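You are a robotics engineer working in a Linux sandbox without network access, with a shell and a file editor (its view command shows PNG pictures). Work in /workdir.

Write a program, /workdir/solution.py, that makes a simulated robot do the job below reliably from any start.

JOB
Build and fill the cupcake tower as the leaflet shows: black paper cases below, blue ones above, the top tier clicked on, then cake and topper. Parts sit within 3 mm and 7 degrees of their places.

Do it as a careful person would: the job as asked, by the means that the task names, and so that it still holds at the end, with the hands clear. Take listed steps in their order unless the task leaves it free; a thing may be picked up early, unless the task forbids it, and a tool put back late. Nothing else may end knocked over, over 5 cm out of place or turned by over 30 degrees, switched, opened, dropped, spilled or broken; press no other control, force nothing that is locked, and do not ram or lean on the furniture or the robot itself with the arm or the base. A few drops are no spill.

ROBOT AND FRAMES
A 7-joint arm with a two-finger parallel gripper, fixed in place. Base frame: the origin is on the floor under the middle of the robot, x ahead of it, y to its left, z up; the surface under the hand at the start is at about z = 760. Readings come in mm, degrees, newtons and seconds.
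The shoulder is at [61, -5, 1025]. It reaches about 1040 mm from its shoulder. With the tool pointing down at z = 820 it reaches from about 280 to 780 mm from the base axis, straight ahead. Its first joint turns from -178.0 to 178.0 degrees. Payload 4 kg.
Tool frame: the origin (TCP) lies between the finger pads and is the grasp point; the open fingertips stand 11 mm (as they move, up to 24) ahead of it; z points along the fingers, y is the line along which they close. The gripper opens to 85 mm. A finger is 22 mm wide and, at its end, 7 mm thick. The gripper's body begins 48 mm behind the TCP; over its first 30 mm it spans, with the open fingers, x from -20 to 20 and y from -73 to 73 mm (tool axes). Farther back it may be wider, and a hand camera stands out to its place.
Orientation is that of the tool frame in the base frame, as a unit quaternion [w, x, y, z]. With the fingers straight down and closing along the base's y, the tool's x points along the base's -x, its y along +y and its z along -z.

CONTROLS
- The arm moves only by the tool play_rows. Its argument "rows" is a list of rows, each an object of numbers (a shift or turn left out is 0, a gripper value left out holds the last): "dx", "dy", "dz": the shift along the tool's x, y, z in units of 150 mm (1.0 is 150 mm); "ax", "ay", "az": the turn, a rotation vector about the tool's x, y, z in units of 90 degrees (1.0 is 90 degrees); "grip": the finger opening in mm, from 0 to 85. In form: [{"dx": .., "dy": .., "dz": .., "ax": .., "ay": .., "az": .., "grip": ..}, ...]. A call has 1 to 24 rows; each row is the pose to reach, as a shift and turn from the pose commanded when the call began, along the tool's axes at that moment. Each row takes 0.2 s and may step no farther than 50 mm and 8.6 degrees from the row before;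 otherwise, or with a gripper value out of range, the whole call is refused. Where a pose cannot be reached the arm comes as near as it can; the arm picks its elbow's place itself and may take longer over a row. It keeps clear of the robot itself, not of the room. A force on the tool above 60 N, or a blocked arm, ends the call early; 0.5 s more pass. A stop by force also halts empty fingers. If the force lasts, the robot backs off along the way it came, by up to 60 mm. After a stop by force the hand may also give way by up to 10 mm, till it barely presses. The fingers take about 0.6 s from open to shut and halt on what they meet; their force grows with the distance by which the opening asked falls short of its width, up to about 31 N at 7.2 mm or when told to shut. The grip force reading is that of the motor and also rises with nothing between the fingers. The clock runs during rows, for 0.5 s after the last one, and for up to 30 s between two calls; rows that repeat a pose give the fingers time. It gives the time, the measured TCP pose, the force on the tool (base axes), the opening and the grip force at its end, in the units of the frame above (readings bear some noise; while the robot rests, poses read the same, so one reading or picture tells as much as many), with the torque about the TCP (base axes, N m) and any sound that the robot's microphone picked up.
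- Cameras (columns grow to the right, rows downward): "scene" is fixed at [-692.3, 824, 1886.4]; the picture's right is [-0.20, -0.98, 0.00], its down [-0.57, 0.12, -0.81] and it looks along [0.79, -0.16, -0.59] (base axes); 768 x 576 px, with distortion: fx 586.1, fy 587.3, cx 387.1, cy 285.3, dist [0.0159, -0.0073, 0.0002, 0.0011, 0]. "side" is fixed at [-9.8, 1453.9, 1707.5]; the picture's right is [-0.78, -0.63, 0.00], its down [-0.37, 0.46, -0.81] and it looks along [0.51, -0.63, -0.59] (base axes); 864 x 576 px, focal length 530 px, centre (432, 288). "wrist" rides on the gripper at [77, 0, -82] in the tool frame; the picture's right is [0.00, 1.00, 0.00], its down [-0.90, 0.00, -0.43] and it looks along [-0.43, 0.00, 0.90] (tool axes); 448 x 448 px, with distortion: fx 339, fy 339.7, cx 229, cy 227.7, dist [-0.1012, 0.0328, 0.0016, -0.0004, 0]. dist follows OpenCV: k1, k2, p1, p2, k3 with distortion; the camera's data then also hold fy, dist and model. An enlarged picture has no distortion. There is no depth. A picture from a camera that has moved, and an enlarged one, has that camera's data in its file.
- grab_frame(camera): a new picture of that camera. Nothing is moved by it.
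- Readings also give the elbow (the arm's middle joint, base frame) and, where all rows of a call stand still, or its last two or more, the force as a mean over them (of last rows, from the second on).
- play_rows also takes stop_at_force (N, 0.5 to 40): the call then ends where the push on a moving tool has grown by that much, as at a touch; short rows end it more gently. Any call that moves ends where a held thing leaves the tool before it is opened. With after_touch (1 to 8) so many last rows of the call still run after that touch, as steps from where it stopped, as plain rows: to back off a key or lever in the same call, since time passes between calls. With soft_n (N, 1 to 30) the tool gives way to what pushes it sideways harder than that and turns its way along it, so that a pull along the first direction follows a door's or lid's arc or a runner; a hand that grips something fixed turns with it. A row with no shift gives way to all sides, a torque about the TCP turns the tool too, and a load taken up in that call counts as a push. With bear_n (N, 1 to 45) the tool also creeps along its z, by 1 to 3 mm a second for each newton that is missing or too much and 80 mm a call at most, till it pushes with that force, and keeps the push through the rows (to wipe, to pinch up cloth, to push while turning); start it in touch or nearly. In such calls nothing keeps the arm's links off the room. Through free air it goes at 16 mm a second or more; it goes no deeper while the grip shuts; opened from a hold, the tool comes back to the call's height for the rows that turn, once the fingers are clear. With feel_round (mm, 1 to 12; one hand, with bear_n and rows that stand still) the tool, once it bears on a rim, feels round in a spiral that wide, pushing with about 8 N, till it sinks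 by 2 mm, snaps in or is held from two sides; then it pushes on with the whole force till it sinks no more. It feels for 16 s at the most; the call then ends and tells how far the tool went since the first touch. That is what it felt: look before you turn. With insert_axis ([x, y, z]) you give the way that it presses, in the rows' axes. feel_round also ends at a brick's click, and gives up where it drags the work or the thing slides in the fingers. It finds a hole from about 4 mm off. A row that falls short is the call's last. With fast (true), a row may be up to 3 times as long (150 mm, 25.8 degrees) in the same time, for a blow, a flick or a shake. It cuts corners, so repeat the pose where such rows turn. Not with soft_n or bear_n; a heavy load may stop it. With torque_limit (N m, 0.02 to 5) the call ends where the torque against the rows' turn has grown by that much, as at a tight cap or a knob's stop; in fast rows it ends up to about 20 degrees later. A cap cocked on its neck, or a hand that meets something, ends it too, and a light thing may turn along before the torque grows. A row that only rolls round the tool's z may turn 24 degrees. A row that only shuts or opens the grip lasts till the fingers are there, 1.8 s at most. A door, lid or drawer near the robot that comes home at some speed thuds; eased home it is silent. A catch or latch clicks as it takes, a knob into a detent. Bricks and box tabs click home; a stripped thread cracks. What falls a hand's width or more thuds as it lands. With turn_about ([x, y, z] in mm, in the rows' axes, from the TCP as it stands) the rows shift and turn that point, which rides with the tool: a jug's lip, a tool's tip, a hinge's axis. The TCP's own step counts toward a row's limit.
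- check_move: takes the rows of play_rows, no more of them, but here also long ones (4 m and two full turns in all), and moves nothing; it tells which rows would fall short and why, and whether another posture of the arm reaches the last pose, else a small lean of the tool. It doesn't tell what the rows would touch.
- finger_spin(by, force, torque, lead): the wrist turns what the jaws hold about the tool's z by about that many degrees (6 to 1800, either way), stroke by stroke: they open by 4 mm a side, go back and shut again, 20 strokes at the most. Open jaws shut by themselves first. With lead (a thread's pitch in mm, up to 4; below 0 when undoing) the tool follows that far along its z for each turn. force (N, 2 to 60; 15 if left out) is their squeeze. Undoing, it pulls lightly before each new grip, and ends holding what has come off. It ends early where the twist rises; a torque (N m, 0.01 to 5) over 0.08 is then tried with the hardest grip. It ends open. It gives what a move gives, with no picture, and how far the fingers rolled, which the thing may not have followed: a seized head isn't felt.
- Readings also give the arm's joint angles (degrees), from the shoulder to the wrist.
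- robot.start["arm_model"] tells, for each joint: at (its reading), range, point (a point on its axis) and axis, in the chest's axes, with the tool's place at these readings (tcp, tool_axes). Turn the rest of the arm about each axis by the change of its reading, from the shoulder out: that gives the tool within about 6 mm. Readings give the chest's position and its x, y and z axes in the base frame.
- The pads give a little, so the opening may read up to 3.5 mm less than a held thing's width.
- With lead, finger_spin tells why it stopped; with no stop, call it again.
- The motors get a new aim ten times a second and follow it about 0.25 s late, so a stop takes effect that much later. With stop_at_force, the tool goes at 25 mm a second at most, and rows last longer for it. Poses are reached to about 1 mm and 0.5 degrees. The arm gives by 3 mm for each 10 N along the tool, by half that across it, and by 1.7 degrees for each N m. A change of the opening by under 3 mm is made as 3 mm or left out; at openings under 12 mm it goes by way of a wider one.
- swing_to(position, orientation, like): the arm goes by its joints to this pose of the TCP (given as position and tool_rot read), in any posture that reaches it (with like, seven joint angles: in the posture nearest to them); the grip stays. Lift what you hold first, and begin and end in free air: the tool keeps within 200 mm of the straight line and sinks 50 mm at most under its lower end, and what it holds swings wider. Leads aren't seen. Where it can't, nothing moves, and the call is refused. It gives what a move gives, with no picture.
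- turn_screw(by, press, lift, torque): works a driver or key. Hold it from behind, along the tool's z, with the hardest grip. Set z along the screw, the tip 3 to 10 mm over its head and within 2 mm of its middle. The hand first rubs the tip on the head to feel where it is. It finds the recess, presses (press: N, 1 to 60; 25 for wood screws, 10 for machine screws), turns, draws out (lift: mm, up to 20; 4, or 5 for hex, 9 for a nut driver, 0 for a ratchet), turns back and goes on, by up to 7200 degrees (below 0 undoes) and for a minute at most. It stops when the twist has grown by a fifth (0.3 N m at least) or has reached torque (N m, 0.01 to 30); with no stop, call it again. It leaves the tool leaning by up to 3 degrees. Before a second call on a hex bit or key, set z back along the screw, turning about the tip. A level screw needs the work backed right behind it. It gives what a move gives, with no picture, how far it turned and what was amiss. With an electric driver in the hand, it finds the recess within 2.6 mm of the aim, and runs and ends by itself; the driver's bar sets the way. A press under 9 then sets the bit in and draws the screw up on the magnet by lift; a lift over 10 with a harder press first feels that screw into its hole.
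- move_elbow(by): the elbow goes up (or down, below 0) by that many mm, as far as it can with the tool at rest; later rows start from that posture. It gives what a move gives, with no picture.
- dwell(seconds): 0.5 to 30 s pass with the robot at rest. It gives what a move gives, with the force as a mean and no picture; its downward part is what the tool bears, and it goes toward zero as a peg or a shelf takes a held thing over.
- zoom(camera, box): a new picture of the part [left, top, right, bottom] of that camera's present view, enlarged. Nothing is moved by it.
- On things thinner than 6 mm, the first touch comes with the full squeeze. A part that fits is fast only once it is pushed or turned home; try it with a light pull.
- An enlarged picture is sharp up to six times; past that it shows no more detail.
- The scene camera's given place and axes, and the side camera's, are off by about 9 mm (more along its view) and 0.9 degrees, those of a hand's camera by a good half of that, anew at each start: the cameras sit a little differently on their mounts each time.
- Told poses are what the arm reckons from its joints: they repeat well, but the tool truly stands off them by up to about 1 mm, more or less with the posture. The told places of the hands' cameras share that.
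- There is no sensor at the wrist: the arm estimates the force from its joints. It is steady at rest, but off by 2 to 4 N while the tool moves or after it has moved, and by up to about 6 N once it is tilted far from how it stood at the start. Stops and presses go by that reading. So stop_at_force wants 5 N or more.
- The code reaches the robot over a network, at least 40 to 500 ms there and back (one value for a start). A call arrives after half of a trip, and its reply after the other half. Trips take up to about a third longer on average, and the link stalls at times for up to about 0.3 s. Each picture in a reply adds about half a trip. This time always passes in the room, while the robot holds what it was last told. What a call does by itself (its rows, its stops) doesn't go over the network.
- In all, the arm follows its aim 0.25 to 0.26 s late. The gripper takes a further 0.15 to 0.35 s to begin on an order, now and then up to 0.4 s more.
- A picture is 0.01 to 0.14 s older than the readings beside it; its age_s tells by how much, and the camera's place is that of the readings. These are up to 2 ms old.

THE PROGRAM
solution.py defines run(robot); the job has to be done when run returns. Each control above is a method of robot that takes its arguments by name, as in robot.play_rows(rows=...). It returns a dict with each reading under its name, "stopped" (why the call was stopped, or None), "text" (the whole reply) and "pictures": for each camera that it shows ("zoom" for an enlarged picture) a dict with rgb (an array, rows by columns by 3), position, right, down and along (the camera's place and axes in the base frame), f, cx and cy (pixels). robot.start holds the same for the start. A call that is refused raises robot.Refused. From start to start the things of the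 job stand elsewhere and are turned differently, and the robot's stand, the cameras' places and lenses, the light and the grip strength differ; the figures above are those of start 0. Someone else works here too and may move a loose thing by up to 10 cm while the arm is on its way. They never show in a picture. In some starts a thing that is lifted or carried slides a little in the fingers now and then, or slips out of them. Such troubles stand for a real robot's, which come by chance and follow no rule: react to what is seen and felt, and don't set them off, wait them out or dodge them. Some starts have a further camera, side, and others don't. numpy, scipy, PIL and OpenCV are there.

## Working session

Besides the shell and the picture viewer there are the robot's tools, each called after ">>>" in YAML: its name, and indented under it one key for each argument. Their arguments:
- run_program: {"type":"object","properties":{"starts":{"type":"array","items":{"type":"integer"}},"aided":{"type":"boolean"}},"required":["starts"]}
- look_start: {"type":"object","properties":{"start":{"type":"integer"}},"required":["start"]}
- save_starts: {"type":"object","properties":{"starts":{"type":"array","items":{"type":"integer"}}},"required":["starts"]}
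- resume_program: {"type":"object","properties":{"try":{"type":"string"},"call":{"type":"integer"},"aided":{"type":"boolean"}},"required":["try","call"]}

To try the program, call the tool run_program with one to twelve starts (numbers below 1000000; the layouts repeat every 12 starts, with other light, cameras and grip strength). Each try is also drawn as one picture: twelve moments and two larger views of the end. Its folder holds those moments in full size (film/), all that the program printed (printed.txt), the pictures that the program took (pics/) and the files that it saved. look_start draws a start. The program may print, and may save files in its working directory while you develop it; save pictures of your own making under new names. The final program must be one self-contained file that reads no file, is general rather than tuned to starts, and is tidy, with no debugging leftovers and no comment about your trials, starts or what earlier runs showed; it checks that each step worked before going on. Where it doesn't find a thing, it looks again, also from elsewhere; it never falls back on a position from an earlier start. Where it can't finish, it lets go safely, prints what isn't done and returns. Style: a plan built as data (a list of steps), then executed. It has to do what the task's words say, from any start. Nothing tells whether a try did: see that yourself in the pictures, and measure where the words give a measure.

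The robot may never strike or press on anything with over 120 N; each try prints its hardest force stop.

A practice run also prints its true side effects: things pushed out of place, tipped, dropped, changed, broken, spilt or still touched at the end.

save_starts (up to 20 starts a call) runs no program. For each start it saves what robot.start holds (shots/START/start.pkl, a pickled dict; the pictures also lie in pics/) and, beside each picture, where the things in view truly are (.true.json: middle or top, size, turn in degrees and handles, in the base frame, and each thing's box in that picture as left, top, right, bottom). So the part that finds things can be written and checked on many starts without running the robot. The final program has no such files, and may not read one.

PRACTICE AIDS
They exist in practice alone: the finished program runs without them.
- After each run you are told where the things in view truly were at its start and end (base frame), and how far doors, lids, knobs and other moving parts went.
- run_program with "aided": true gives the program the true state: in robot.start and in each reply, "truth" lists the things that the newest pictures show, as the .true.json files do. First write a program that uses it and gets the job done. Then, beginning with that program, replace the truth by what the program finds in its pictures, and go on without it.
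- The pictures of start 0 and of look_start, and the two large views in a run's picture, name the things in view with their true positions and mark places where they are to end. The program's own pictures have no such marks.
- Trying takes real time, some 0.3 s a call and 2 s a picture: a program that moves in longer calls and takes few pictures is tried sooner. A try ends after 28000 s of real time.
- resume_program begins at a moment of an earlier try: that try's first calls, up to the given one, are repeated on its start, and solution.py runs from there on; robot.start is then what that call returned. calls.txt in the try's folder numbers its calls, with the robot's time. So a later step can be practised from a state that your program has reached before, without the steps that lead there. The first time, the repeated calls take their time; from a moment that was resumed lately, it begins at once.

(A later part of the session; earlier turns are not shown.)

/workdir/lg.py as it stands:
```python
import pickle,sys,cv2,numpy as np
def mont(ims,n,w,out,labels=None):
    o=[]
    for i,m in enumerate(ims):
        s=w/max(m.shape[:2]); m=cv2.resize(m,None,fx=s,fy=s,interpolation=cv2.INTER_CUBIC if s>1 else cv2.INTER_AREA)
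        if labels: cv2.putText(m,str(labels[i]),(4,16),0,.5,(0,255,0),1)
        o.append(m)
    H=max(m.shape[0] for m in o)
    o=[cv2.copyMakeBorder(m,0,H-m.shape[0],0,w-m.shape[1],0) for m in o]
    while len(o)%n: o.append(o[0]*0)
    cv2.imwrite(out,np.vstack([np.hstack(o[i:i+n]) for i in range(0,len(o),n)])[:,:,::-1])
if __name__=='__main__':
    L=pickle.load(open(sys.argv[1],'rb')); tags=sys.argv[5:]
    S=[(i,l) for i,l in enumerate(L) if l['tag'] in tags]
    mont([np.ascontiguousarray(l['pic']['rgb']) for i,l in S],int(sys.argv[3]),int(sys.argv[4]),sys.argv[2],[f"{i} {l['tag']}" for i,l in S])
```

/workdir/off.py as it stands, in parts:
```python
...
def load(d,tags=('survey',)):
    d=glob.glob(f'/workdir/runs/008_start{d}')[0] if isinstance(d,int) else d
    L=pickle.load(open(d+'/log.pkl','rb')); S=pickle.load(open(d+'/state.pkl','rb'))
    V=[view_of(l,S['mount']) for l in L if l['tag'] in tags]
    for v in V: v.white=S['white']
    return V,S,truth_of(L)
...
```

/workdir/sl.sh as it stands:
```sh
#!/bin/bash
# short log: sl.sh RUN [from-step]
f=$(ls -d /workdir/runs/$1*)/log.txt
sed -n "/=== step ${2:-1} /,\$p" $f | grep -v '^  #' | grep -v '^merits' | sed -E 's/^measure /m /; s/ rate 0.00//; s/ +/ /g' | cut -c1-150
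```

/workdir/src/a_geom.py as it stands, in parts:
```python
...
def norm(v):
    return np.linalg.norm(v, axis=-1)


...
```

```bash
cd /workdir && cat > o50.py <<'E'
from off import *
ims=[]
for run,pics in (('032_start40',(28,29,31)),('032_start43',(67,68,70))):
    L=pickle.load(open(f'runs/{run}/log.pkl','rb')); ims+=[L[i]['pic']['rgb'] for i in pics]
    before={tuple(t['centre']) for l in L[:pics[0]+1] for t in l['truth'] or []}
    print(run,{(t['name'][5:9],tuple(t['centre']),t['tilt']) for l in L[pics[1]:pics[1]+14] for t in l['truth'] or [] if min(norm(np.array(list(before))-t['centre']))>3})
mont(ims,3,400,'v/a.png')
E
python3 o50.py; ./sl.sh 032_start40 3 | grep -v '^load\|^slide' | head -22 | cut -c1-110;  ./sl.sh 032_start37 14 | grep -v '^load\|^slide' | head -16 | cut -c1-110
```

```text
032_start40 {('choc', (82.0, 672.0, 793.0), 0)}
032_start43 {('vani', (567.0, 391.0, 793.0), 0)}
=== step 3 cupcake in a black case call 85
m a black case [127. 620.1 769. ] y-137.9 t0.6 d [0.2 0.6 0.2] [ 0.1 -0.6 1.5] met 0.95 rate 0.46
TROUBLE the cupcake in a black case has slipped
m bottom tier [463.2 447.7 759.6] y-46.4 t0.1 d [ 0.6 -0.5 -0.1] [-0. -0. -0.] met 0.80 rate 0.88
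m a black case [537. 465.8 779.1] y-116.4 t0.7 d [-0.2 0.2 -3.5] [ 0. -0.7 -70. ] met 0.16 rate 0.02
m a black case [537.4 465.8 778.6] y-111.4 t3.5 d [ 0.2 0.1 -4. ] [ 0.8 -3.6 -65. ] met 0.17 rate 0.02
m a black case [341.5 592.4 768.7] y50.5 t1.0 d [ 0.4 -0.6 -0.1] [-0.3 1. -0.5] met 0.94 rate 0.73
m bottom tier [462.8 448.2 760.2] y-46.4 t0.1 d [-0.4 0.4 0.6] [0. 0.1 0. ] met 0.85
short -0.4434471651620697
m a black case [535.8 467.1 783.7] y-46.5 t1.9 d [-1. 1. 0.6] [ 0.9 1.6 -0.1] met 0.87 rate 0.86
judge [-1. 1. 0.6] turn 1.9
=== step 4 cupcake in a black case call 153
m a black case [ 82.4 671.4 769. ] y-123.5 t0.7 d [1.1 0.3 0.2] [-0.1 -0.7 2.6] met 0.88 rate 0.41
m a black case [ 82.5 671.8 769.3] y-123.3 t1.0 d [1.1 0.7 0.5] [ 0.5 -0.8 2.8] met 0.87 rate 0.69
m a black case [ 81.7 671.2 768.6] y-122.3 t1.0 d [-0.7 -0.6 -0.2] [-0.9 -0.3 1.1] met 0.84 rate 0.87
m bottom tier [463.3 448.1 760.2] y-46.3 t0.0 d [ 0.5 -0. -0. ] [ 0.1 -0.1 0.1] met 0.82 rate 0.56
short 0.04310996405081369
m a black case [483.2 521.8 783.3] y-46.5 t1.7 d [-1.4 0.6 0.1] [ 0.8 1.5 -0.2] met 0.84 rate 0.77
judge [-1.4 0.6 0.1] turn 1.7
=== step 5 cupcake in a black case call 177
m a black case [196.5 525.5 769.1] y-65.0 t0.5 d [ 0.2 -0.1 0.3] [ 0.3 -0.4 -0.3] met 0.99 rate 0.62
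m bottom tier [463.2 448. 760. ] y-46.4 t0.0 d [-0. -0.1 -0.2] [-0. -0. -0.1] met 0.81
=== step 14 top tier call 362
m top tier [678.7 186.4 768.4] y-0.0 t0.1 d [ 0.1 0.2 -0.1] [-0. -0.1 -0. ] met 1.00 rate 0.99
TROUBLE the top tier has slipped
m middle tier [440. 496.3 857.5] y44.4 t0.1 d [ 0.4 -0.6 -0.2] [-0. -0. 0.2] met 0.83 rate 0.29
m top tier [439.4 498. 943.1] y-45.5 t2.1 d [-0.6 1.7 -0.4] [ 2.1 0.2 -0. ] met 0.07 rate 0.28
m top tier [437.7 497.4 947.3] y-45.6 t3.8 d [-2.3 1. 3.8] [-1.2 -3.6 -0. ] met 0.10 rate 0.25
m top tier [676.1 184.9 768.4] y0.0 t0.1 d [-0.8 -0.5 -0.1] [-0.1 -0.1 -0. ] met 1.00 rate 0.98
m middle tier [439.9 496.5 857.5] y44.4 t0.1 d [-0.1 0.2 -0. ] [-0. -0. -0.] met 0.88 rate 0.16
short 0.2710231254449127
m top tier [440.1 496.6 943.6] y29.5 t0.4 d [0.2 0.1 0.1] [-0.4 -0.1 0. ] met 0.94 rate 0.99
judge [0.2 0.1 0.1] turn 0.4
=== step 15 cake call 428
m cake [570.1 128.2 768.7] y-0.0 t0.1 d [-0.2 0.3 0.1] [ 0. -0.1 -0. ] met 0.95 rate 0.89
m top tier [440.2 496.7 943.3] y29.5 t0.1 d [ 0.3 0.2 -0.2] [ 0. -0.1 0. ] met 0.99 rate 0.92
short 0.07762275398511065
m cake [440.8 496.3 964. ] y-60.5 t0.4 d [ 0.6 -0.4 0.7] [0.2 0.3 0. ] met 0.94 rate 1.00
```

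View /workdir/v/a.png

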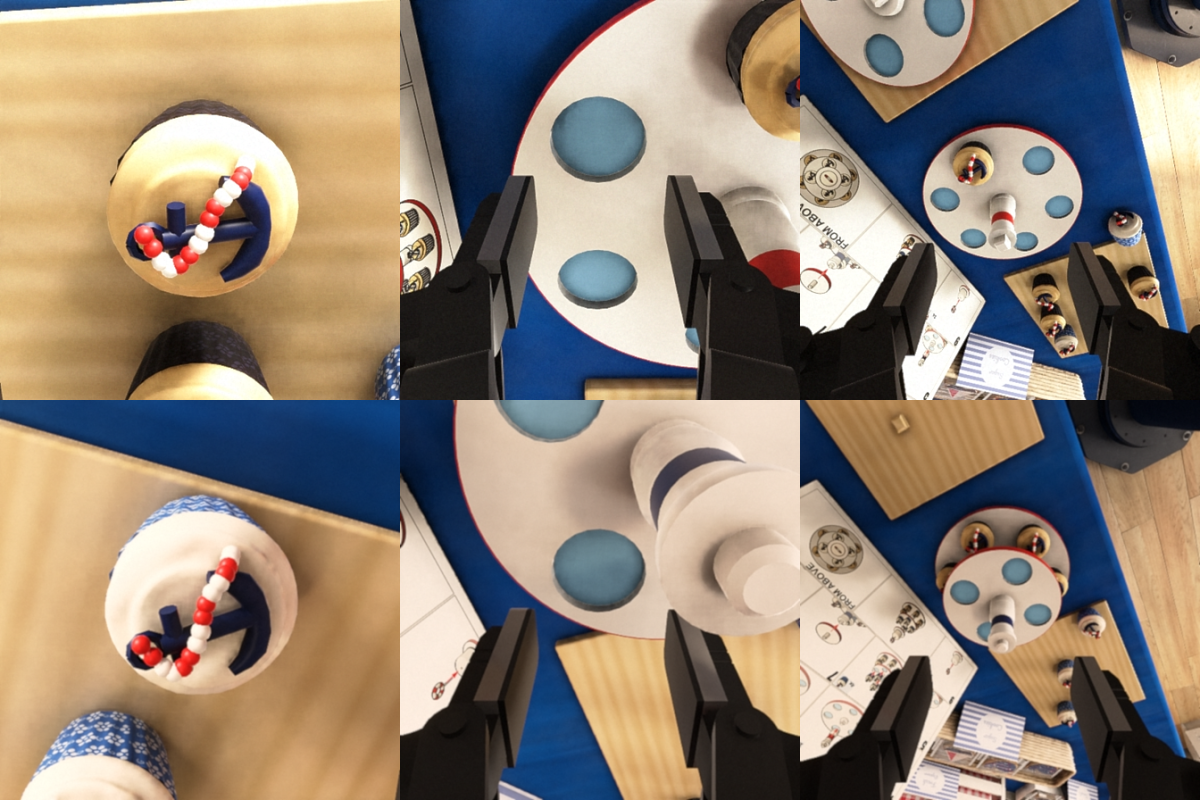

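```bash
cd /workdir && ls && wc -l src/*.py && cat build.py && cat tr.sh && cat dev.py && cat exp7.py
```

```text
build.py
cal006s.pkl
cup.pkl
cup2.pkl
dev.py
ed.py
exp1.py
exp10.py
exp11.py
exp12.py
exp2.py
exp3.py
exp4.py
exp5.py
exp6.py
exp7.py
exp8.py
exp9.py
explib.py
fake.py
fake1.py
lg.py
m0.npy
m2.py
measure.py
mont.py
o1.py
o10.py
o11.py
o12.py
o13.py
o14.py
o15.py
o16.py
o17.py
o18.py
o2.py
o20.py
o21.py
o22.py
o23.py
o24.py
o25.py
o26.py
o27.py
o28.py
o29.py
o3.py
o30.py
o31.py
o32.py
o33.py
o34.py
o35.py
o36.py
o37.py
o38.py
o39.py
o4.py
o40.py
o41.py
o42.py
o43.py
o44.py
o45.py
o46.py
o47.py
o48.py
o49.py
o5.py
o50.py
o6.py
o7.py
o8.py
o9.py
off.py
pics
raw.sh
resume.py
runs
shots
sl.sh
solution.py
src
src_bak1
src_bak2
src_bak3
start0
tr.sh
v
vid.py
  104 src/a_geom.py
   76 src/b_shape.py
  125 src/c_kinds.py
  157 src/d_view.py
   90 src/e_fit.py
  136 src/f_find.py
  221 src/g_arm.py
  186 src/h_eyes.py
  505 src/i_build.py
 1600 total
import glob,sys
s=''.join(open(f).read() for f in sorted(glob.glob('/workdir/src/*.py')))
for f in sys.argv[1:]: s+='\n\n'+open(f).read()
open('/workdir/solution.py','w').write(s.rstrip()+'\n')
#!/bin/bash
# troubles and oddities of a run: tr.sh RUN
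for d in /workdir/runs/$1*; do echo "## $(basename $d): $(cat $d/printed.txt | tail -1)"
awk '/^=== step/{s=$3; c=$NF} /TROUBLE|FAILED/{print "  s" s "@" c, $0} /^judge/{n[s]++; if(n[s]>1) print "  s" s, "again", $0} /^dragged/{printf "  s%s dragged %.1f\n", s, $2}' $d/log.txt | cut -c1-130 | uniq -c | sed -E 's/^ +1 //; s/^ +//'
done
# ---- development helpers (not part of the final program)
import pickle, time as _time
_LOG=[]
def P(*a):
    with open('log.txt','a') as f: f.write(' '.join(str(x) for x in a)+'\n')
class Spy:
    """logs every call and keeps the pictures"""
    def __init__(s,robot): s._r=robot; s.start=robot.start; s.Refused=robot.Refused; s.state=robot.start; s.truth=robot.start.get('truth'); s.n=0
    def __getattr__(s,name):
        def call(**kw):
            r=getattr(s._r,name)(**kw); s.n+=1
            if r.get('truth'): s.truth=r['truth']
            if 'position' in r:
                s.state=r
                extra=[l for l in r['text'].split('\n') if l.split(':')[0] not in ('clock','position','tool_rot','ft_force','ft_torque','opening','grip_force','joint angles','elbow','chest position','chest axes') and not l.startswith('joints allow')]
                o={k:v for k,v in kw.items() if k!='rows'}
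                g=kw['rows'][-1].get('grip') if 'rows' in kw else None
                P('  #%d'%s.n,name[:4],len(kw.get('rows',[])),'g=%.1f'%g if g is not None else '',o or '',r['clock'],r['position'],'j',[int(round(x)) for x in r['joint angles']],'F',r['ft_force'],'o',r['opening'],r['grip_force'],r['stopped'] or '',extra or '')
            elif r['pictures']:
                pic=list(r['pictures'].values())[0]
                _LOG.append(dict(n=s.n,tag=TAG[0],pic=pic,state={k:v for k,v in s.state.items() if k not in('pictures','truth','arm_model')},truth=r.get('truth')))
                P('  #%d'%s.n,'pic',len(_LOG)-1,TAG[0],kw.get('box'))
            else: P('  #%d'%s.n,name,r['text'][:200])
            return r
        return call
    def save(s): pickle.dump(_LOG,open('log.pkl','wb'))
TAG=['']
def sh(T): return f'{T[:3,3].round(1)} y{bearing(T[:3,0]):.1f} t{tilt_of(T):.1f}'
def DEBUG(what,name,T,T0,met,rt):
    D=inv(T0)@T; P(what,name[-12:],sh(T),'d',(T[:3,3]-T0[:3,3]).round(1),turn_of(T@inv(T0)).round(1),'met %.2f rate %.2f'%(met,rt))
def dump(b): pickle.dump(dict(mount=b.eyes.mount,white=b.eyes.white,table=b.room.table,cloth=b.room.cloth,things=[(t.kind.name,t.pose) for t in b.room.things]),open('state.pkl','wb'))
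KINDS={k.name:k for k in (BOTTOM,MIDDLE,TOP,CAKE,RED_PILLAR,BLUE_PILLAR,TOPPER,CHOCOLATE,VANILLA)}
_SNAPS={}
def snap(b,i):
    """the builder's state before step i, for resume_program"""
    r=b.robot; th=b.room.things
    _SNAPS[i]=dict(n=r.n,mount=b.eyes.mount,white=b.eyes.white,table=b.room.table,level=b.room.level,cloth=None if b.room.cloth is None else b.room.cloth.astype(np.float16),
        things=[(t.kind.name,t.pose,t.seated) for t in th],done=[th.index(s.thing) if s.thing else None for s in b.plan],
        start={k:v for k,v in r.start.items() if k in('arm_model','chest position')},wrist={k:(v if k!='rgb' else v.shape) for k,v in b.eyes.wrist.items()})
    pickle.dump(_SNAPS,open('snaps.pkl','wb'))
def restore(robot,S):
    robot.start=dict(robot.start,**S['start']); robot.start['pictures']={'wrist':dict(S['wrist'],rgb=np.zeros(S['wrist']['rgb'],np.uint8))}; robot.n=S['n']
    b=Builder(robot,make_plan()); b.eyes.mount,b.eyes.white=S['mount'],S['white']; b.room.table,b.room.level,b.room.cloth=S['table'],S['level'],S['cloth'].astype(float)
    b.room.things=[Thing(KINDS[n],T,s) for n,T,s in S['things']]
    for s,k in zip(b.plan,S['done']): s.thing=None if k is None else b.room.things[k]
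    return b
SKIP=(); RESUME=None; LAST=99
def run(robot):
    robot=Spy(robot)
    if RESUME:
        import base64,zlib
        first,S=pickle.loads(zlib.decompress(base64.b64decode(RESUME))); b=restore(robot,S); dump(b)
    else: first,b=0,Builder(robot,make_plan())
    try:
        for i,step in enumerate(b.plan):
            if i<first or i in SKIP or i>LAST: continue
            snap(b,i); P('=== step',i,step.kind.name,'call',robot.n); f=b.carry_out(step)
            if i==0: dump(b)
            if f: b.hand.let_go(); P('FAILED',f); print('FAILED',i,f); break
        else: print('DONE')
    finally: robot.save()
```

```bash
cd /workdir && cat src/i_build.py
```

```text
# ---------------------------------------------------------------- the plan

@dataclass
class Joint:
    depth: float        # how far the part sinks in
    turns: int          # in how many turns about its axis the part is right; 0: in any
    lean: float         # how far the hand may lean from the part's axis
    keyed: bool = False
    click: bool = False
    wobble: float = 0.0     # how far the part can lean in it


WELL = Joint(WELL_DEPTH, 1, 35)
SQUARE = Joint(PEG_HEIGHT, 4, 20, keyed=True)
SNAP = Joint(9, 0, 20, click=True)
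DOWEL = Joint(20, 0, 35)
HOLE = Joint(20, 2, 90, wobble=2)
TABLE = Joint(0, 0, 120)


@dataclass(eq=False)
class Step:
    """Puts a part of a kind on the part of an earlier step, at a seat in that part's frame."""
    kind: Kind
    on: "Step" = None
    seat: np.ndarray = None
    joint: Joint = None
    thing: Thing = None     # the part, once it is seen to sit right


def make_plan():
    """The leaflet's steps, in its order. The bottom tier stays where it stands."""
    bottom = Step(BOTTOM)
    red = Step(RED_PILLAR, bottom, Z * 36, SQUARE)
    lower = [Step(CHOCOLATE, bottom, well + Z * (28 - WELL_DEPTH), WELL) for well in BOTTOM_WELLS]
    middle = Step(MIDDLE, red, Z * 62, SQUARE)
    blue = Step(BLUE_PILLAR, middle, Z * 24, SQUARE)
    upper = [Step(VANILLA, middle, well + Z * (10 - WELL_DEPTH), WELL) for well in MIDDLE_WELLS]
    top = Step(TOP, blue, Z * 62, SNAP)
    cake = Step(CAKE, top, Z * 20, DOWEL)
    topper = Step(TOPPER, cake, Z * 24, HOLE)
    return [bottom, red, *lower, middle, blue, *upper, top, cake, topper]


# ---------------------------------------------------------------- handling

HOVER, LEAST_HOVER = 75.0, 45.0     # how far the hand keeps back before it takes a part, and after it lets go
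PITCHES = (0, 10, 18, 26, 35, 45, 55, 65, 78, 90, 100, 110, 120)
BEST_MERIT = 22.0


def backed(T, distance):
    """The tool drawn back along its fingers."""
    return T @ pose(-Z * distance)


def grasps(thing, most_lean):
    """The ways to take a thing: (hold, how awkward, the tool's pose in the thing's frame)."""
    up = thing.pose[2, :3]
    pitches = sorted({sign * pitch for pitch in PITCHES if pitch <= most_lean for sign in (1, -1)})
    for rank, hold in enumerate(thing.kind.holds):
        sides = hold.sides or bearing(up) * (tilt_of(thing.pose) > 4) + np.arange(0, 360, 15)
        for side, pitch, roll, shift in itertools.product(sides, pitches, hold.rolls, hold.shifts):
            for dip in {hold.dip, min(hold.dip, 6) if pitch else hold.dip}:
                tips = pose(Z * hold.height, Y * roll) @ spin(side) @ pose(turn=Y * pitch) @ DOWN @ pose([shift, 0, dip])
                if up @ tips[:3, 2] < -.5:
                    hides_stick = thing.kind is TOPPER and pitch > 0
                    cost = .35 * abs(pitch) + .1 * abs(roll) + abs(shift) + 3 * (dip < hold.dip) + 25 * rank + 6 * hides_stick
                    yield hold, cost, backed(tips, tip_reach(hold.width))


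class Hand:
    """Takes parts, and puts them down."""

    def __init__(self, arm, eyes, room):
        self.arm, self.eyes, self.room = arm, eyes, room
        self.hold, self.origin = None, None

    def merit(self, poses, opening, ignore=(), hover=HOVER):
        """How well the open hand can come to each pose and go again; minus infinity where it can't."""
        poses, merit = np.asarray(poses), np.full(len(poses), -np.inf)
        ease = np.array([self.arm.ease(backed(poses, distance)) for distance in (0, hover, HOVER)])
        able = ease[:2].min(axis=0) > 0
        if able.any():
            gap = np.min([self.room.clearance(backed(poses[able], d), hand_balls(opening), ignore) for d in (0, 22, 45)], axis=0)
            score = .6 * np.minimum(gap / 9, 1) + .4 * np.minimum(ease.min(axis=0)[able] / 22, 1)
            merit[able] = np.where(gap > .8, BEST_MERIT * score, -np.inf)
        return merit

    def turning(self, poses):
        """What it costs to turn the hand to each pose."""
        return .01 * np.abs(wrap(np.array([lean_and_yaw(T)[1] for T in poses]) - lean_and_yaw(self.arm.pose)[1]))

    def choose_grasp(self, thing, seats, joint):
        """The best way to take the thing that also lets it be put on one of the seats: (merit, hold, grasp)."""
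        ways, rated = list(grasps(thing, joint.lean)), []
        for hold in thing.kind.holds:
            own = [way for way in ways if way[0] is hold]
            if own and seats:
                poses = thing.pose @ np.array([grasp for *_, grasp in own])
                merits = self.merit(poses, hold.width + 20, [thing] * (thing.kind is TOPPER)) - self.turning(poses)
                rated += [(merit - cost, hold, grasp) for merit, (_, cost, grasp) in zip(merits, own)]
        best = (-np.inf, None, None)
        for merit, hold, grasp in sorted(rated, key=lambda entry: -entry[0]):
            if merit + BEST_MERIT <= best[0] + 1:
                break
            total = merit + self.merit(np.array(seats) @ grasp, hold.width + 12, [thing], LEAST_HOVER + 8).max()
            if total > best[0]:
                best = (total, hold, grasp)
        return best

    def stands_flat(self, thing):
        """Whether the thing stands upright on the cloth or a board; if so, its pose is set to that."""
        height = thing.pose[2, 3] - self.room.level
        support = 0 if height < BOARD / 2 else BOARD
        flat = tilt_of(thing.pose) < 6 and abs(height - support) < 3.5 and thing.kind is not TOPPER
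        if flat:
            thing.pose = raised(aligned(thing.pose, Z), support - height)
        return flat

    def approach(self, thing, seats, joint):
        """Brings the open hand over the thing and measures it from there; gives the pose in which to take it."""
        arm, eyes, name = self.arm, self.eyes, thing.kind.name
        checked = not self.stands_flat(thing) and eyes.inspect(thing)
        for _ in range(4):
            _, self.hold, grasp = self.choose_grasp(thing, seats, joint)
            if grasp is None:
                raise Trouble(f"the {name} can't be reached")
            hover = backed(thing.pose @ grasp, HOVER)
            arm.grip(min(arm.opening, self.hold.width + 20))
            arm.travel(hover)
            arm.grip(self.hold.width + 20)
            TAG[0] = 'hover'
            views = [eyes.view(thing)]
            if eyes.measure(thing, views, (4, 4, .7, 1, 1, 5) if self.stands_flat(thing) else (2, 2, 1, 1.5, 1.5, 2)) or checked:
                goal = thing.pose @ grasp
                if norm(backed(goal, HOVER)[:3, 3] - hover[:3, 3]) < 9 and self.merit([goal], arm.opening, [thing])[0] > -np.inf:
                    return goal
            else:
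                checked = eyes.inspect(thing, views)
                if not checked:
                    break
        raise Trouble(f"the {name} is no longer where it was")

    def pick(self, thing, seats, joint):
        arm, name = self.arm, thing.kind.name
        goal = self.approach(thing, seats, joint)
        arm.slide(backed(goal, 55))
        if not arm.feel(goal, 7):
            arm.slide(backed(goal, HOVER))
            raise Trouble(f"the fingers met something on their way to the {name}")
        self.close(thing.kind)
        held = inv(arm.pose) @ thing.pose
        arm.load, self.origin = Thing(thing.kind, pose(-Y * apply(held, Z * self.hold.height)[1]) @ held), thing.pose
        self.room.things.remove(thing)
        in_stand = thing.kind is TOPPER and tilt_of(thing.pose) < 12
        lifted = pose(28 * (thing.pose[:3, 2] if in_stand else Z)) @ arm.command
        for _ in range(3):
            if self.holds() and not arm.slide(lifted, step=7) and self.holds():
                return
            self.look_at_load()
        raise Trouble(f"the {name} didn't come up with the fingers")

    def close(self, kind):
        """Shuts the fingers. On a soft part they can lose their hold before they settle, so the hand stays till they have."""
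        for _ in range(6):
            if not self.arm.play([self.arm.command] * (20 if kind.soft else 4), self.hold.squeeze):
                break

    def holds(self):
        """Whether the fingers' readings allow for the part being there; a soft one is held too lightly to be felt."""
        felt = self.arm.reply["grip_force"] > 1 or self.arm.load.kind.soft
        return felt and abs(self.arm.opening - self.hold.width) < 7.5

    def sees_load(self):
        """Measures how the held part sits in the fingers; gives the view, if it is there."""
        TAG[0] = 'load'
        return self.holds() and self.eyes.measure_load(self.hold)

    def look_at_load(self):
        arm, kind = self.arm, self.arm.load.kind
        views = self.sees_load()
        if not views:
            raise Trouble(f"the {kind.name} has slipped")
        if kind is RED_PILLAR:
            yaws = np.arange(0, 90, 1.5)
            scores = peg_scores(views, arm.pose @ arm.load.pose @ pose(Z * 62.2), yaws)
            P('peg yaw', wrap(yaws[gaussian_filter1d(scores, 2, mode="wrap").argmax()], 90))
            arm.load.pose = arm.load.pose @ spin(wrap(yaws[gaussian_filter1d(scores, 2, mode="wrap").argmax()], 90))

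    def lift_clear(self):
        """Draws the held part straight up out of whatever it sits in."""
        arm = self.arm
        higher = [raised(arm.command, height) for height in range(0, 40, 6)]
        clear = self.room.clearance(higher, np.pad(arm.load.hull(), ((0, 0), (0, 1)))) > 4
        if not clear[0]:
            arm.play(higher[1:1 + clear.argmax() if clear.any() else None])

    def carry(self, seats, joint):
        """Carries the held part over the best of the seats; gives that seat's number."""
        arm = self.arm
        for _ in range(3):
            self.lift_clear()
            goals = np.array(seats) @ inv(arm.load.pose)
            merit = self.merit(goals, self.hold.width + 12, hover=LEAST_HOVER) - self.turning(goals)
            merit -= .01 * norm(goals[:, :3, 3] - arm.pose[:3, 3])
            try:
                for i in np.argsort(-merit)[:8]:
                    if merit[i] > -np.inf and arm.route(raised(goals[i], joint.depth + 25)) is not None:
                        arm.travel(raised(goals[i], joint.depth + 25))
                        return i
                break
            except Slip:
                self.look_at_load()
        raise Trouble(f"the {arm.load.kind.name} can't be brought to its place")

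    def hover(self, seats, joint):
        """Carries the held part over a seat, and again if it turns out to sit askew; gives that seat's number."""
        for _ in range(3):
            number, before = self.carry(seats, joint), self.arm.load.pose
            self.look_at_load()
            if norm(turn_of(inv(before) @ self.arm.load.pose)) < 6:
                break
        return number

    def short_of(self, seat):
        """How far the held part is above the seat."""
        return (self.arm.pose @ self.arm.load.pose)[2, 3] - seat[2, 3]

    def lower(self, seat, joint):
        goal = seat @ inv(self.arm.load.pose)
        if self.short_of(seat) > joint.depth + 5:
            self.arm.feel(raised(goal, joint.depth + 4), 8)
        self.arm.feel(raised(goal, -1), 6)
        P('short', self.short_of(seat))

    def press(self, poses, force):
        self.arm.play(poses, bear_n=force, insert_axis=(self.arm.command[:3, :3].T @ -Z).tolist())

    def turned_on(self, seat, angle):
        """The tool's pose, at its present height, with the held part turned so far from the seat."""
        goal = seat @ spin(angle) @ inv(self.arm.load.pose)
        return raised(goal, self.arm.command[2, 3] - goal[2, 3])

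    def twist_in(self, seat, joint):
        """Turns the held part on a square peg, under a light push, until it drops; gives how far it was turned."""
        way = max((1, -1), key=lambda way: self.arm.ease([self.turned_on(seat, way * a) for a in (35, 70, 105)]).min())
        for angle in way * np.arange(8, 105, 8):
            self.press([self.turned_on(seat, angle - way * rest) for rest in (6, 4, 2, 0, 0)], 5)
            P('twist', angle, self.short_of(seat))
            if self.short_of(seat) < joint.depth - 2:
                self.lower(seat @ spin(angle), joint)
                if self.short_of(seat) < 3:
                    break
        return angle

    def click_home(self):
        for force in (30, 42):
            self.press([self.arm.command] * 10, force)
            if "snap" in self.arm.reply["text"] or "click" in self.arm.reply["text"]:
                break

    def release(self, seat):
        """Lets go of the held part and draws back; gives it as a thing in the room."""
        arm = self.arm
        thing = Thing(arm.load.kind, seat)
        arm.grip(self.hold.width + 12)
        arm.load = None
        self.room.things.append(thing)
        arm.slide(backed(arm.command, HOVER if arm.ease([backed(arm.command, HOVER)]) > -1.5 else LEAST_HOVER))
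        return thing

    def parking(self, thing):
        """Places on the bare cloth where the thing could be left for a moment."""
        room, size = self.room, thing.kind.size
        spots = apply(room.table, STRIP[room.cloth > size + 6])
        free = np.min([other.distance(spots + Z * 15) for other in room.things if other is not thing], axis=0)
        worth = np.minimum(free - size, 45) - .1 * np.abs(norm(spots - self.arm.shoulder) - 580)
        spots, chosen = spots[free > size + 10][np.argsort(-worth[free > size + 10])], []
        while len(spots) and len(chosen) < 4:
            chosen.append(pose(spots[0]))
            spots = spots[norm(spots - spots[0]) > 70]
        return chosen

    def make_ready(self, thing, seats, joint):
        """Sets down a thing that can't go straight to its seat: upright, or else lying a handier way round."""
        spots = self.parking(thing)
        upright = [spot @ spin(yaw) for spot in spots for yaw in range(0, 360, 15) if thing.kind is not TOPPER]
        rests = upright
        if self.choose_grasp(thing, upright, TABLE)[2] is None:
            self.room.things.remove(thing)
            lying = [Thing(thing.kind, spot @ way @ spin(bearing(way[2]) - bearing(thing.pose[2])))
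                     for spot in spots[:2] for way in stances(thing.kind, False)[::2] if tilt_of(way) > 45]
            merits = [self.choose_grasp(other, upright[:24] or seats, TABLE if upright else joint)[0] for other in lying]
            rests = [other.pose for other, merit in zip(lying, merits) if merit > max(merits) - 8]
            self.room.things.append(thing)
        self.pick(thing, rests, TABLE)
        rest = rests[self.hover(rests, TABLE)]
        self.lower(rest, TABLE)
        self.release(rest)

    def let_go(self):
        """Empties the hand: a part that is still held is put back where it was taken from."""
        arm = self.arm
        if arm.load is None:
            return
        if self.sees_load() or self.holds() and not arm.load.kind.soft:
            try:
                self.carry([self.origin], TABLE)
                self.lower(self.origin, TABLE)
            except Trouble:
                arm.feel(raised(arm.command, -self.short_of(pose(Z * self.room.level))), 6)
        self.room.things.remove(self.release(self.origin))


# ---------------------------------------------------------------- building

ATTEMPTS = 6
SHIFT_ALLOWED, TURN_ALLOWED = 3.0, 7.0


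class Builder:
    """Carries out the steps of a plan."""

    def __init__(self, robot, plan):
        self.robot, self.plan, self.room = robot, plan, Room()
        self.arm = Arm(robot, self.room)
        self.eyes = Eyes(robot, self.arm, self.room)
        self.hand = Hand(self.arm, self.eyes, self.room)

    def survey(self):
        TAG[0] = 'survey'
        self.eyes.survey([step.kind for step in self.plan if step.thing is None])

    def take_stock(self):
        """Finds the bottom tier, and then the other parts."""
        self.room.things = []
        TAG[0] = 'cal'
        self.plan[0].thing = self.eyes.find_table()
        self.room.things = [self.plan[0].thing]
        self.survey()

    def seats(self, step):
        """The poses in which the step's part is right. The bottom tier sets the turn of all parts."""
        seat = placed(self.plan[0].thing.pose, apply(aligned(step.on.thing.pose, Z), step.seat))
        count = step.joint.turns or 24
        return [aligned(seat, Z) @ spin(360 * k / count) for k in range(count)]

    def aims(self, step):
        """The seats, with a part that can wobble leant toward the robot; that eases the reach."""
        seats = self.seats(step)
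        pivot = pose(apply(seats[0], Z * step.joint.depth / 2))
        lean = pose(turn=step.joint.wobble * unit(np.cross(Z, self.arm.shoulder - pivot[:3, 3])))
        return [pivot @ lean @ inv(pivot) @ seat for seat in seats]

    def gauge(self):
        """The highest part of the tower that shows well where the tower stands."""
        return [step.thing for step in self.plan if step.thing and step.kind in (BOTTOM, MIDDLE, TOP, CAKE)][-1]

    def measure_tower(self, views, slack=2.0):
        gauge = self.gauge()
        before = gauge.pose[:3, 3]
        reaches = [reach for reach in (16, 8, 4, 2, 1, 1) if reach <= 2 * slack]
        seen = self.eyes.measure(gauge, views, (slack, slack, .5, .3, .3, slack), reaches)
        for thing in self.room.things:
            if thing.seated and thing is not gauge:
                thing.pose = pose(gauge.pose[:3, 3] - before) @ thing.pose
        return seen

    def fetch(self, step):
        """Takes up a part for the step, setting it down on the way if the hand needs another grip."""
        seats = self.aims(step)
        for _ in range(4):
            things = [thing for thing in self.room.things if thing.kind is step.kind and not thing.seated]
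            things = [thing for thing in things if norm(thing.pose[:3, 3] - seats[0][:3, 3]) < 30] or things
            if not things:
                raise Trouble(f"no {step.kind.name} is to be seen")
            merits = [self.hand.choose_grasp(thing, seats, step.joint)[0] for thing in things]
            P('merits', np.round(merits, 1))
            if max(merits) > -np.inf:
                return self.hand.pick(things[np.argmax(merits)], seats, step.joint)
            self.hand.make_ready(min(things, key=lambda thing: tilt_of(thing.pose)), seats, step.joint)
        raise Trouble(f"the {step.kind.name} can't be taken so that it would go on")

    def even_out(self, seat, angle):
        """Turns the tier under the held pillar till it is square with the bottom one; a twist drags it along."""
        turn = 0.0
        for _ in range(5):
            TAG[0] = 'even'
            seen = self.measure_tower([self.eyes.view()], 4)
            askew = wrap(bearing(self.gauge().pose[:3, 0]) - bearing(self.plan[0].thing.pose[:3, 0]), 90)
            P('dragged', askew)
            if not seen or abs(askew) < 1.2:
                break
            turn = -askew - .7 * np.sign(askew)
            self.arm.play([self.hand.turned_on(seat, angle + turn * part) for part in (.3, .6, 1, 1)])
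            angle += turn
        if turn:
            self.arm.slide(self.hand.turned_on(seat, angle - 2 * np.sign(turn)))

    def sight(self, step, number, wary):
        """Measures the tower from where the hand hovers; gives the step's seat of that number."""
        TAG[0] = 'base'
        if self.measure_tower([self.eyes.view()]) is False and wary:
            raise Trouble("the tower isn't where it was")
        return self.aims(step)[number]

    def insert(self, step, wary):
        """Puts the held part into its joint; gives the seat."""
        hand, joint = self.hand, step.joint
        for _ in range(4):
            seat = self.sight(step, hand.hover(self.aims(step), joint), wary)
            hand.lower(seat, joint)
            angle = hand.twist_in(seat, joint) if joint.keyed and hand.short_of(seat) > 3 else 0
            if joint.keyed and step.on.kind is MIDDLE and hand.short_of(seat) < 3:
                self.even_out(seat, angle)
            if joint.click and hand.short_of(seat) < joint.depth - 1.5:
                hand.click_home()
            if hand.hold.squeeze and joint.depth > WELL_DEPTH:
                hand.look_at_load()
            if hand.short_of(seat) < 4:
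                return seat
        raise Trouble(f"the {step.kind.name} doesn't go in")

    def thread(self, step, wary):
        """Puts the topper's stick into its hole. The white stick doesn't show over the cake, so it is measured on the way."""
        hand, joint = self.hand, step.joint
        over_cloth = [spot @ spin(yaw) @ placed(hand.origin, Z * 16)
                      for spot in hand.parking(self.arm.load) for yaw in range(0, 360, 15)]
        follow = hand.sees_load if hand.hold.rolls[1:] else self.eyes.measure_slide
        for _ in range(4):
            hand.carry(over_cloth or [hand.origin], TABLE)
            hand.look_at_load()
            seat = self.sight(step, hand.carry(self.aims(step), joint), wary)
            if follow():
                hand.lower(raised(seat, joint.depth - 5), TABLE)
                if hand.short_of(seat) < joint.depth - 3 and follow():
                    hand.lower(raised(seat, 1), TABLE)
                    return seat
        raise Trouble(f"the {step.kind.name} doesn't go in")

    def put(self, step, wary):
        """Puts a part in the step's place; gives it, as it is then seen to sit."""
        if step.kind is TOPPER and any(thing.kind is TOPPER and tilt_of(thing.pose) > 45 for thing in self.room.things):
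            step = replace(step, joint=replace(step.joint, turns=0))        # a second grip will turn it right
        self.fetch(step)
        thing = self.hand.release((self.thread if step.kind is TOPPER else self.insert)(step, wary))
        TAG[0] = 'after'
        if not self.eyes.inspect(thing, [self.eyes.view(thing)]):
            self.room.things.remove(thing)
            raise Trouble(f"the {step.kind.name} didn't stay in its place")
        return thing

    def recover(self, step):
        """Empties the hand and looks at everything again; gives the step's part if that is on the tower."""
        self.hand.let_go()
        TAG[0] = 'recover'
        views = self.eyes.views_from([(self.gauge().middle, turn, 35, 380) for turn in (60, -60)])
        if not self.measure_tower(views, 8) and self.gauge().kind is BOTTOM and self.plan[1].thing is None:
            return self.take_stock()
        self.room.things = [thing for thing in self.room.things if thing.seated or thing.distance(self.seats(step)[0][:3, 3]) > 10]
        thing = Thing(step.kind, self.seats(step)[0])
        if self.eyes.inspect(thing):
            self.room.things.append(thing)
            return thing
        return self.survey()

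    def judge(self, step, thing, share):
        """Counts the step as done if the thing sits within a share of what is allowed."""
        seat = min(self.seats(step), key=lambda seat: norm(turn_of(inv(seat) @ thing.pose)))
        turn = norm(turn_of(inv(seat) @ thing.pose)) if thing.kind.shows_turn else tilt_of(thing.pose)
        P('judge', (thing.pose[:3, 3] - seat[:3, 3]).round(1), 'turn %.1f' % turn)
        shift = thing.pose[:3, 3] - seat[:3, 3]
        if max(norm(shift[:2]), 1.2 * shift[2], -shift[2] / 2) < share * SHIFT_ALLOWED and turn < TURN_ALLOWED - .5:
            thing.pose = placed(aligned(thing.pose, Z), seat[:3, 3])
            thing.seated, step.thing = True, thing

    def carry_out(self, step):
        """Works on a step until its part is seen to sit right; gives why that failed, or None."""
        trouble = None
        for attempt in range(ATTEMPTS):
            try:
                if step.on is None:
                    return self.take_stock()
                thing = self.recover(step) if trouble else None
                self.judge(step, thing or self.put(step, attempt == 0), .87 if attempt < 2 else 1)
                trouble = None
                if step.thing:
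                    return None
            except (Trouble, self.robot.Refused) as error:
                P('TROUBLE', error)
                trouble = str(error)
        return trouble or f"the {step.kind.name} doesn't sit right"


def run(robot):
    plan = make_plan()
    builder = Builder(robot, plan)
    for number, step in enumerate(plan):
        failure = builder.carry_out(step)
        if failure:
            builder.hand.let_go()
            print(f"Stopped, as {failure}. Not done: " + ", ".join(later.kind.name for later in plan[number:]))
            return
    print("The tower is built, and each part was seen to sit right.")
```

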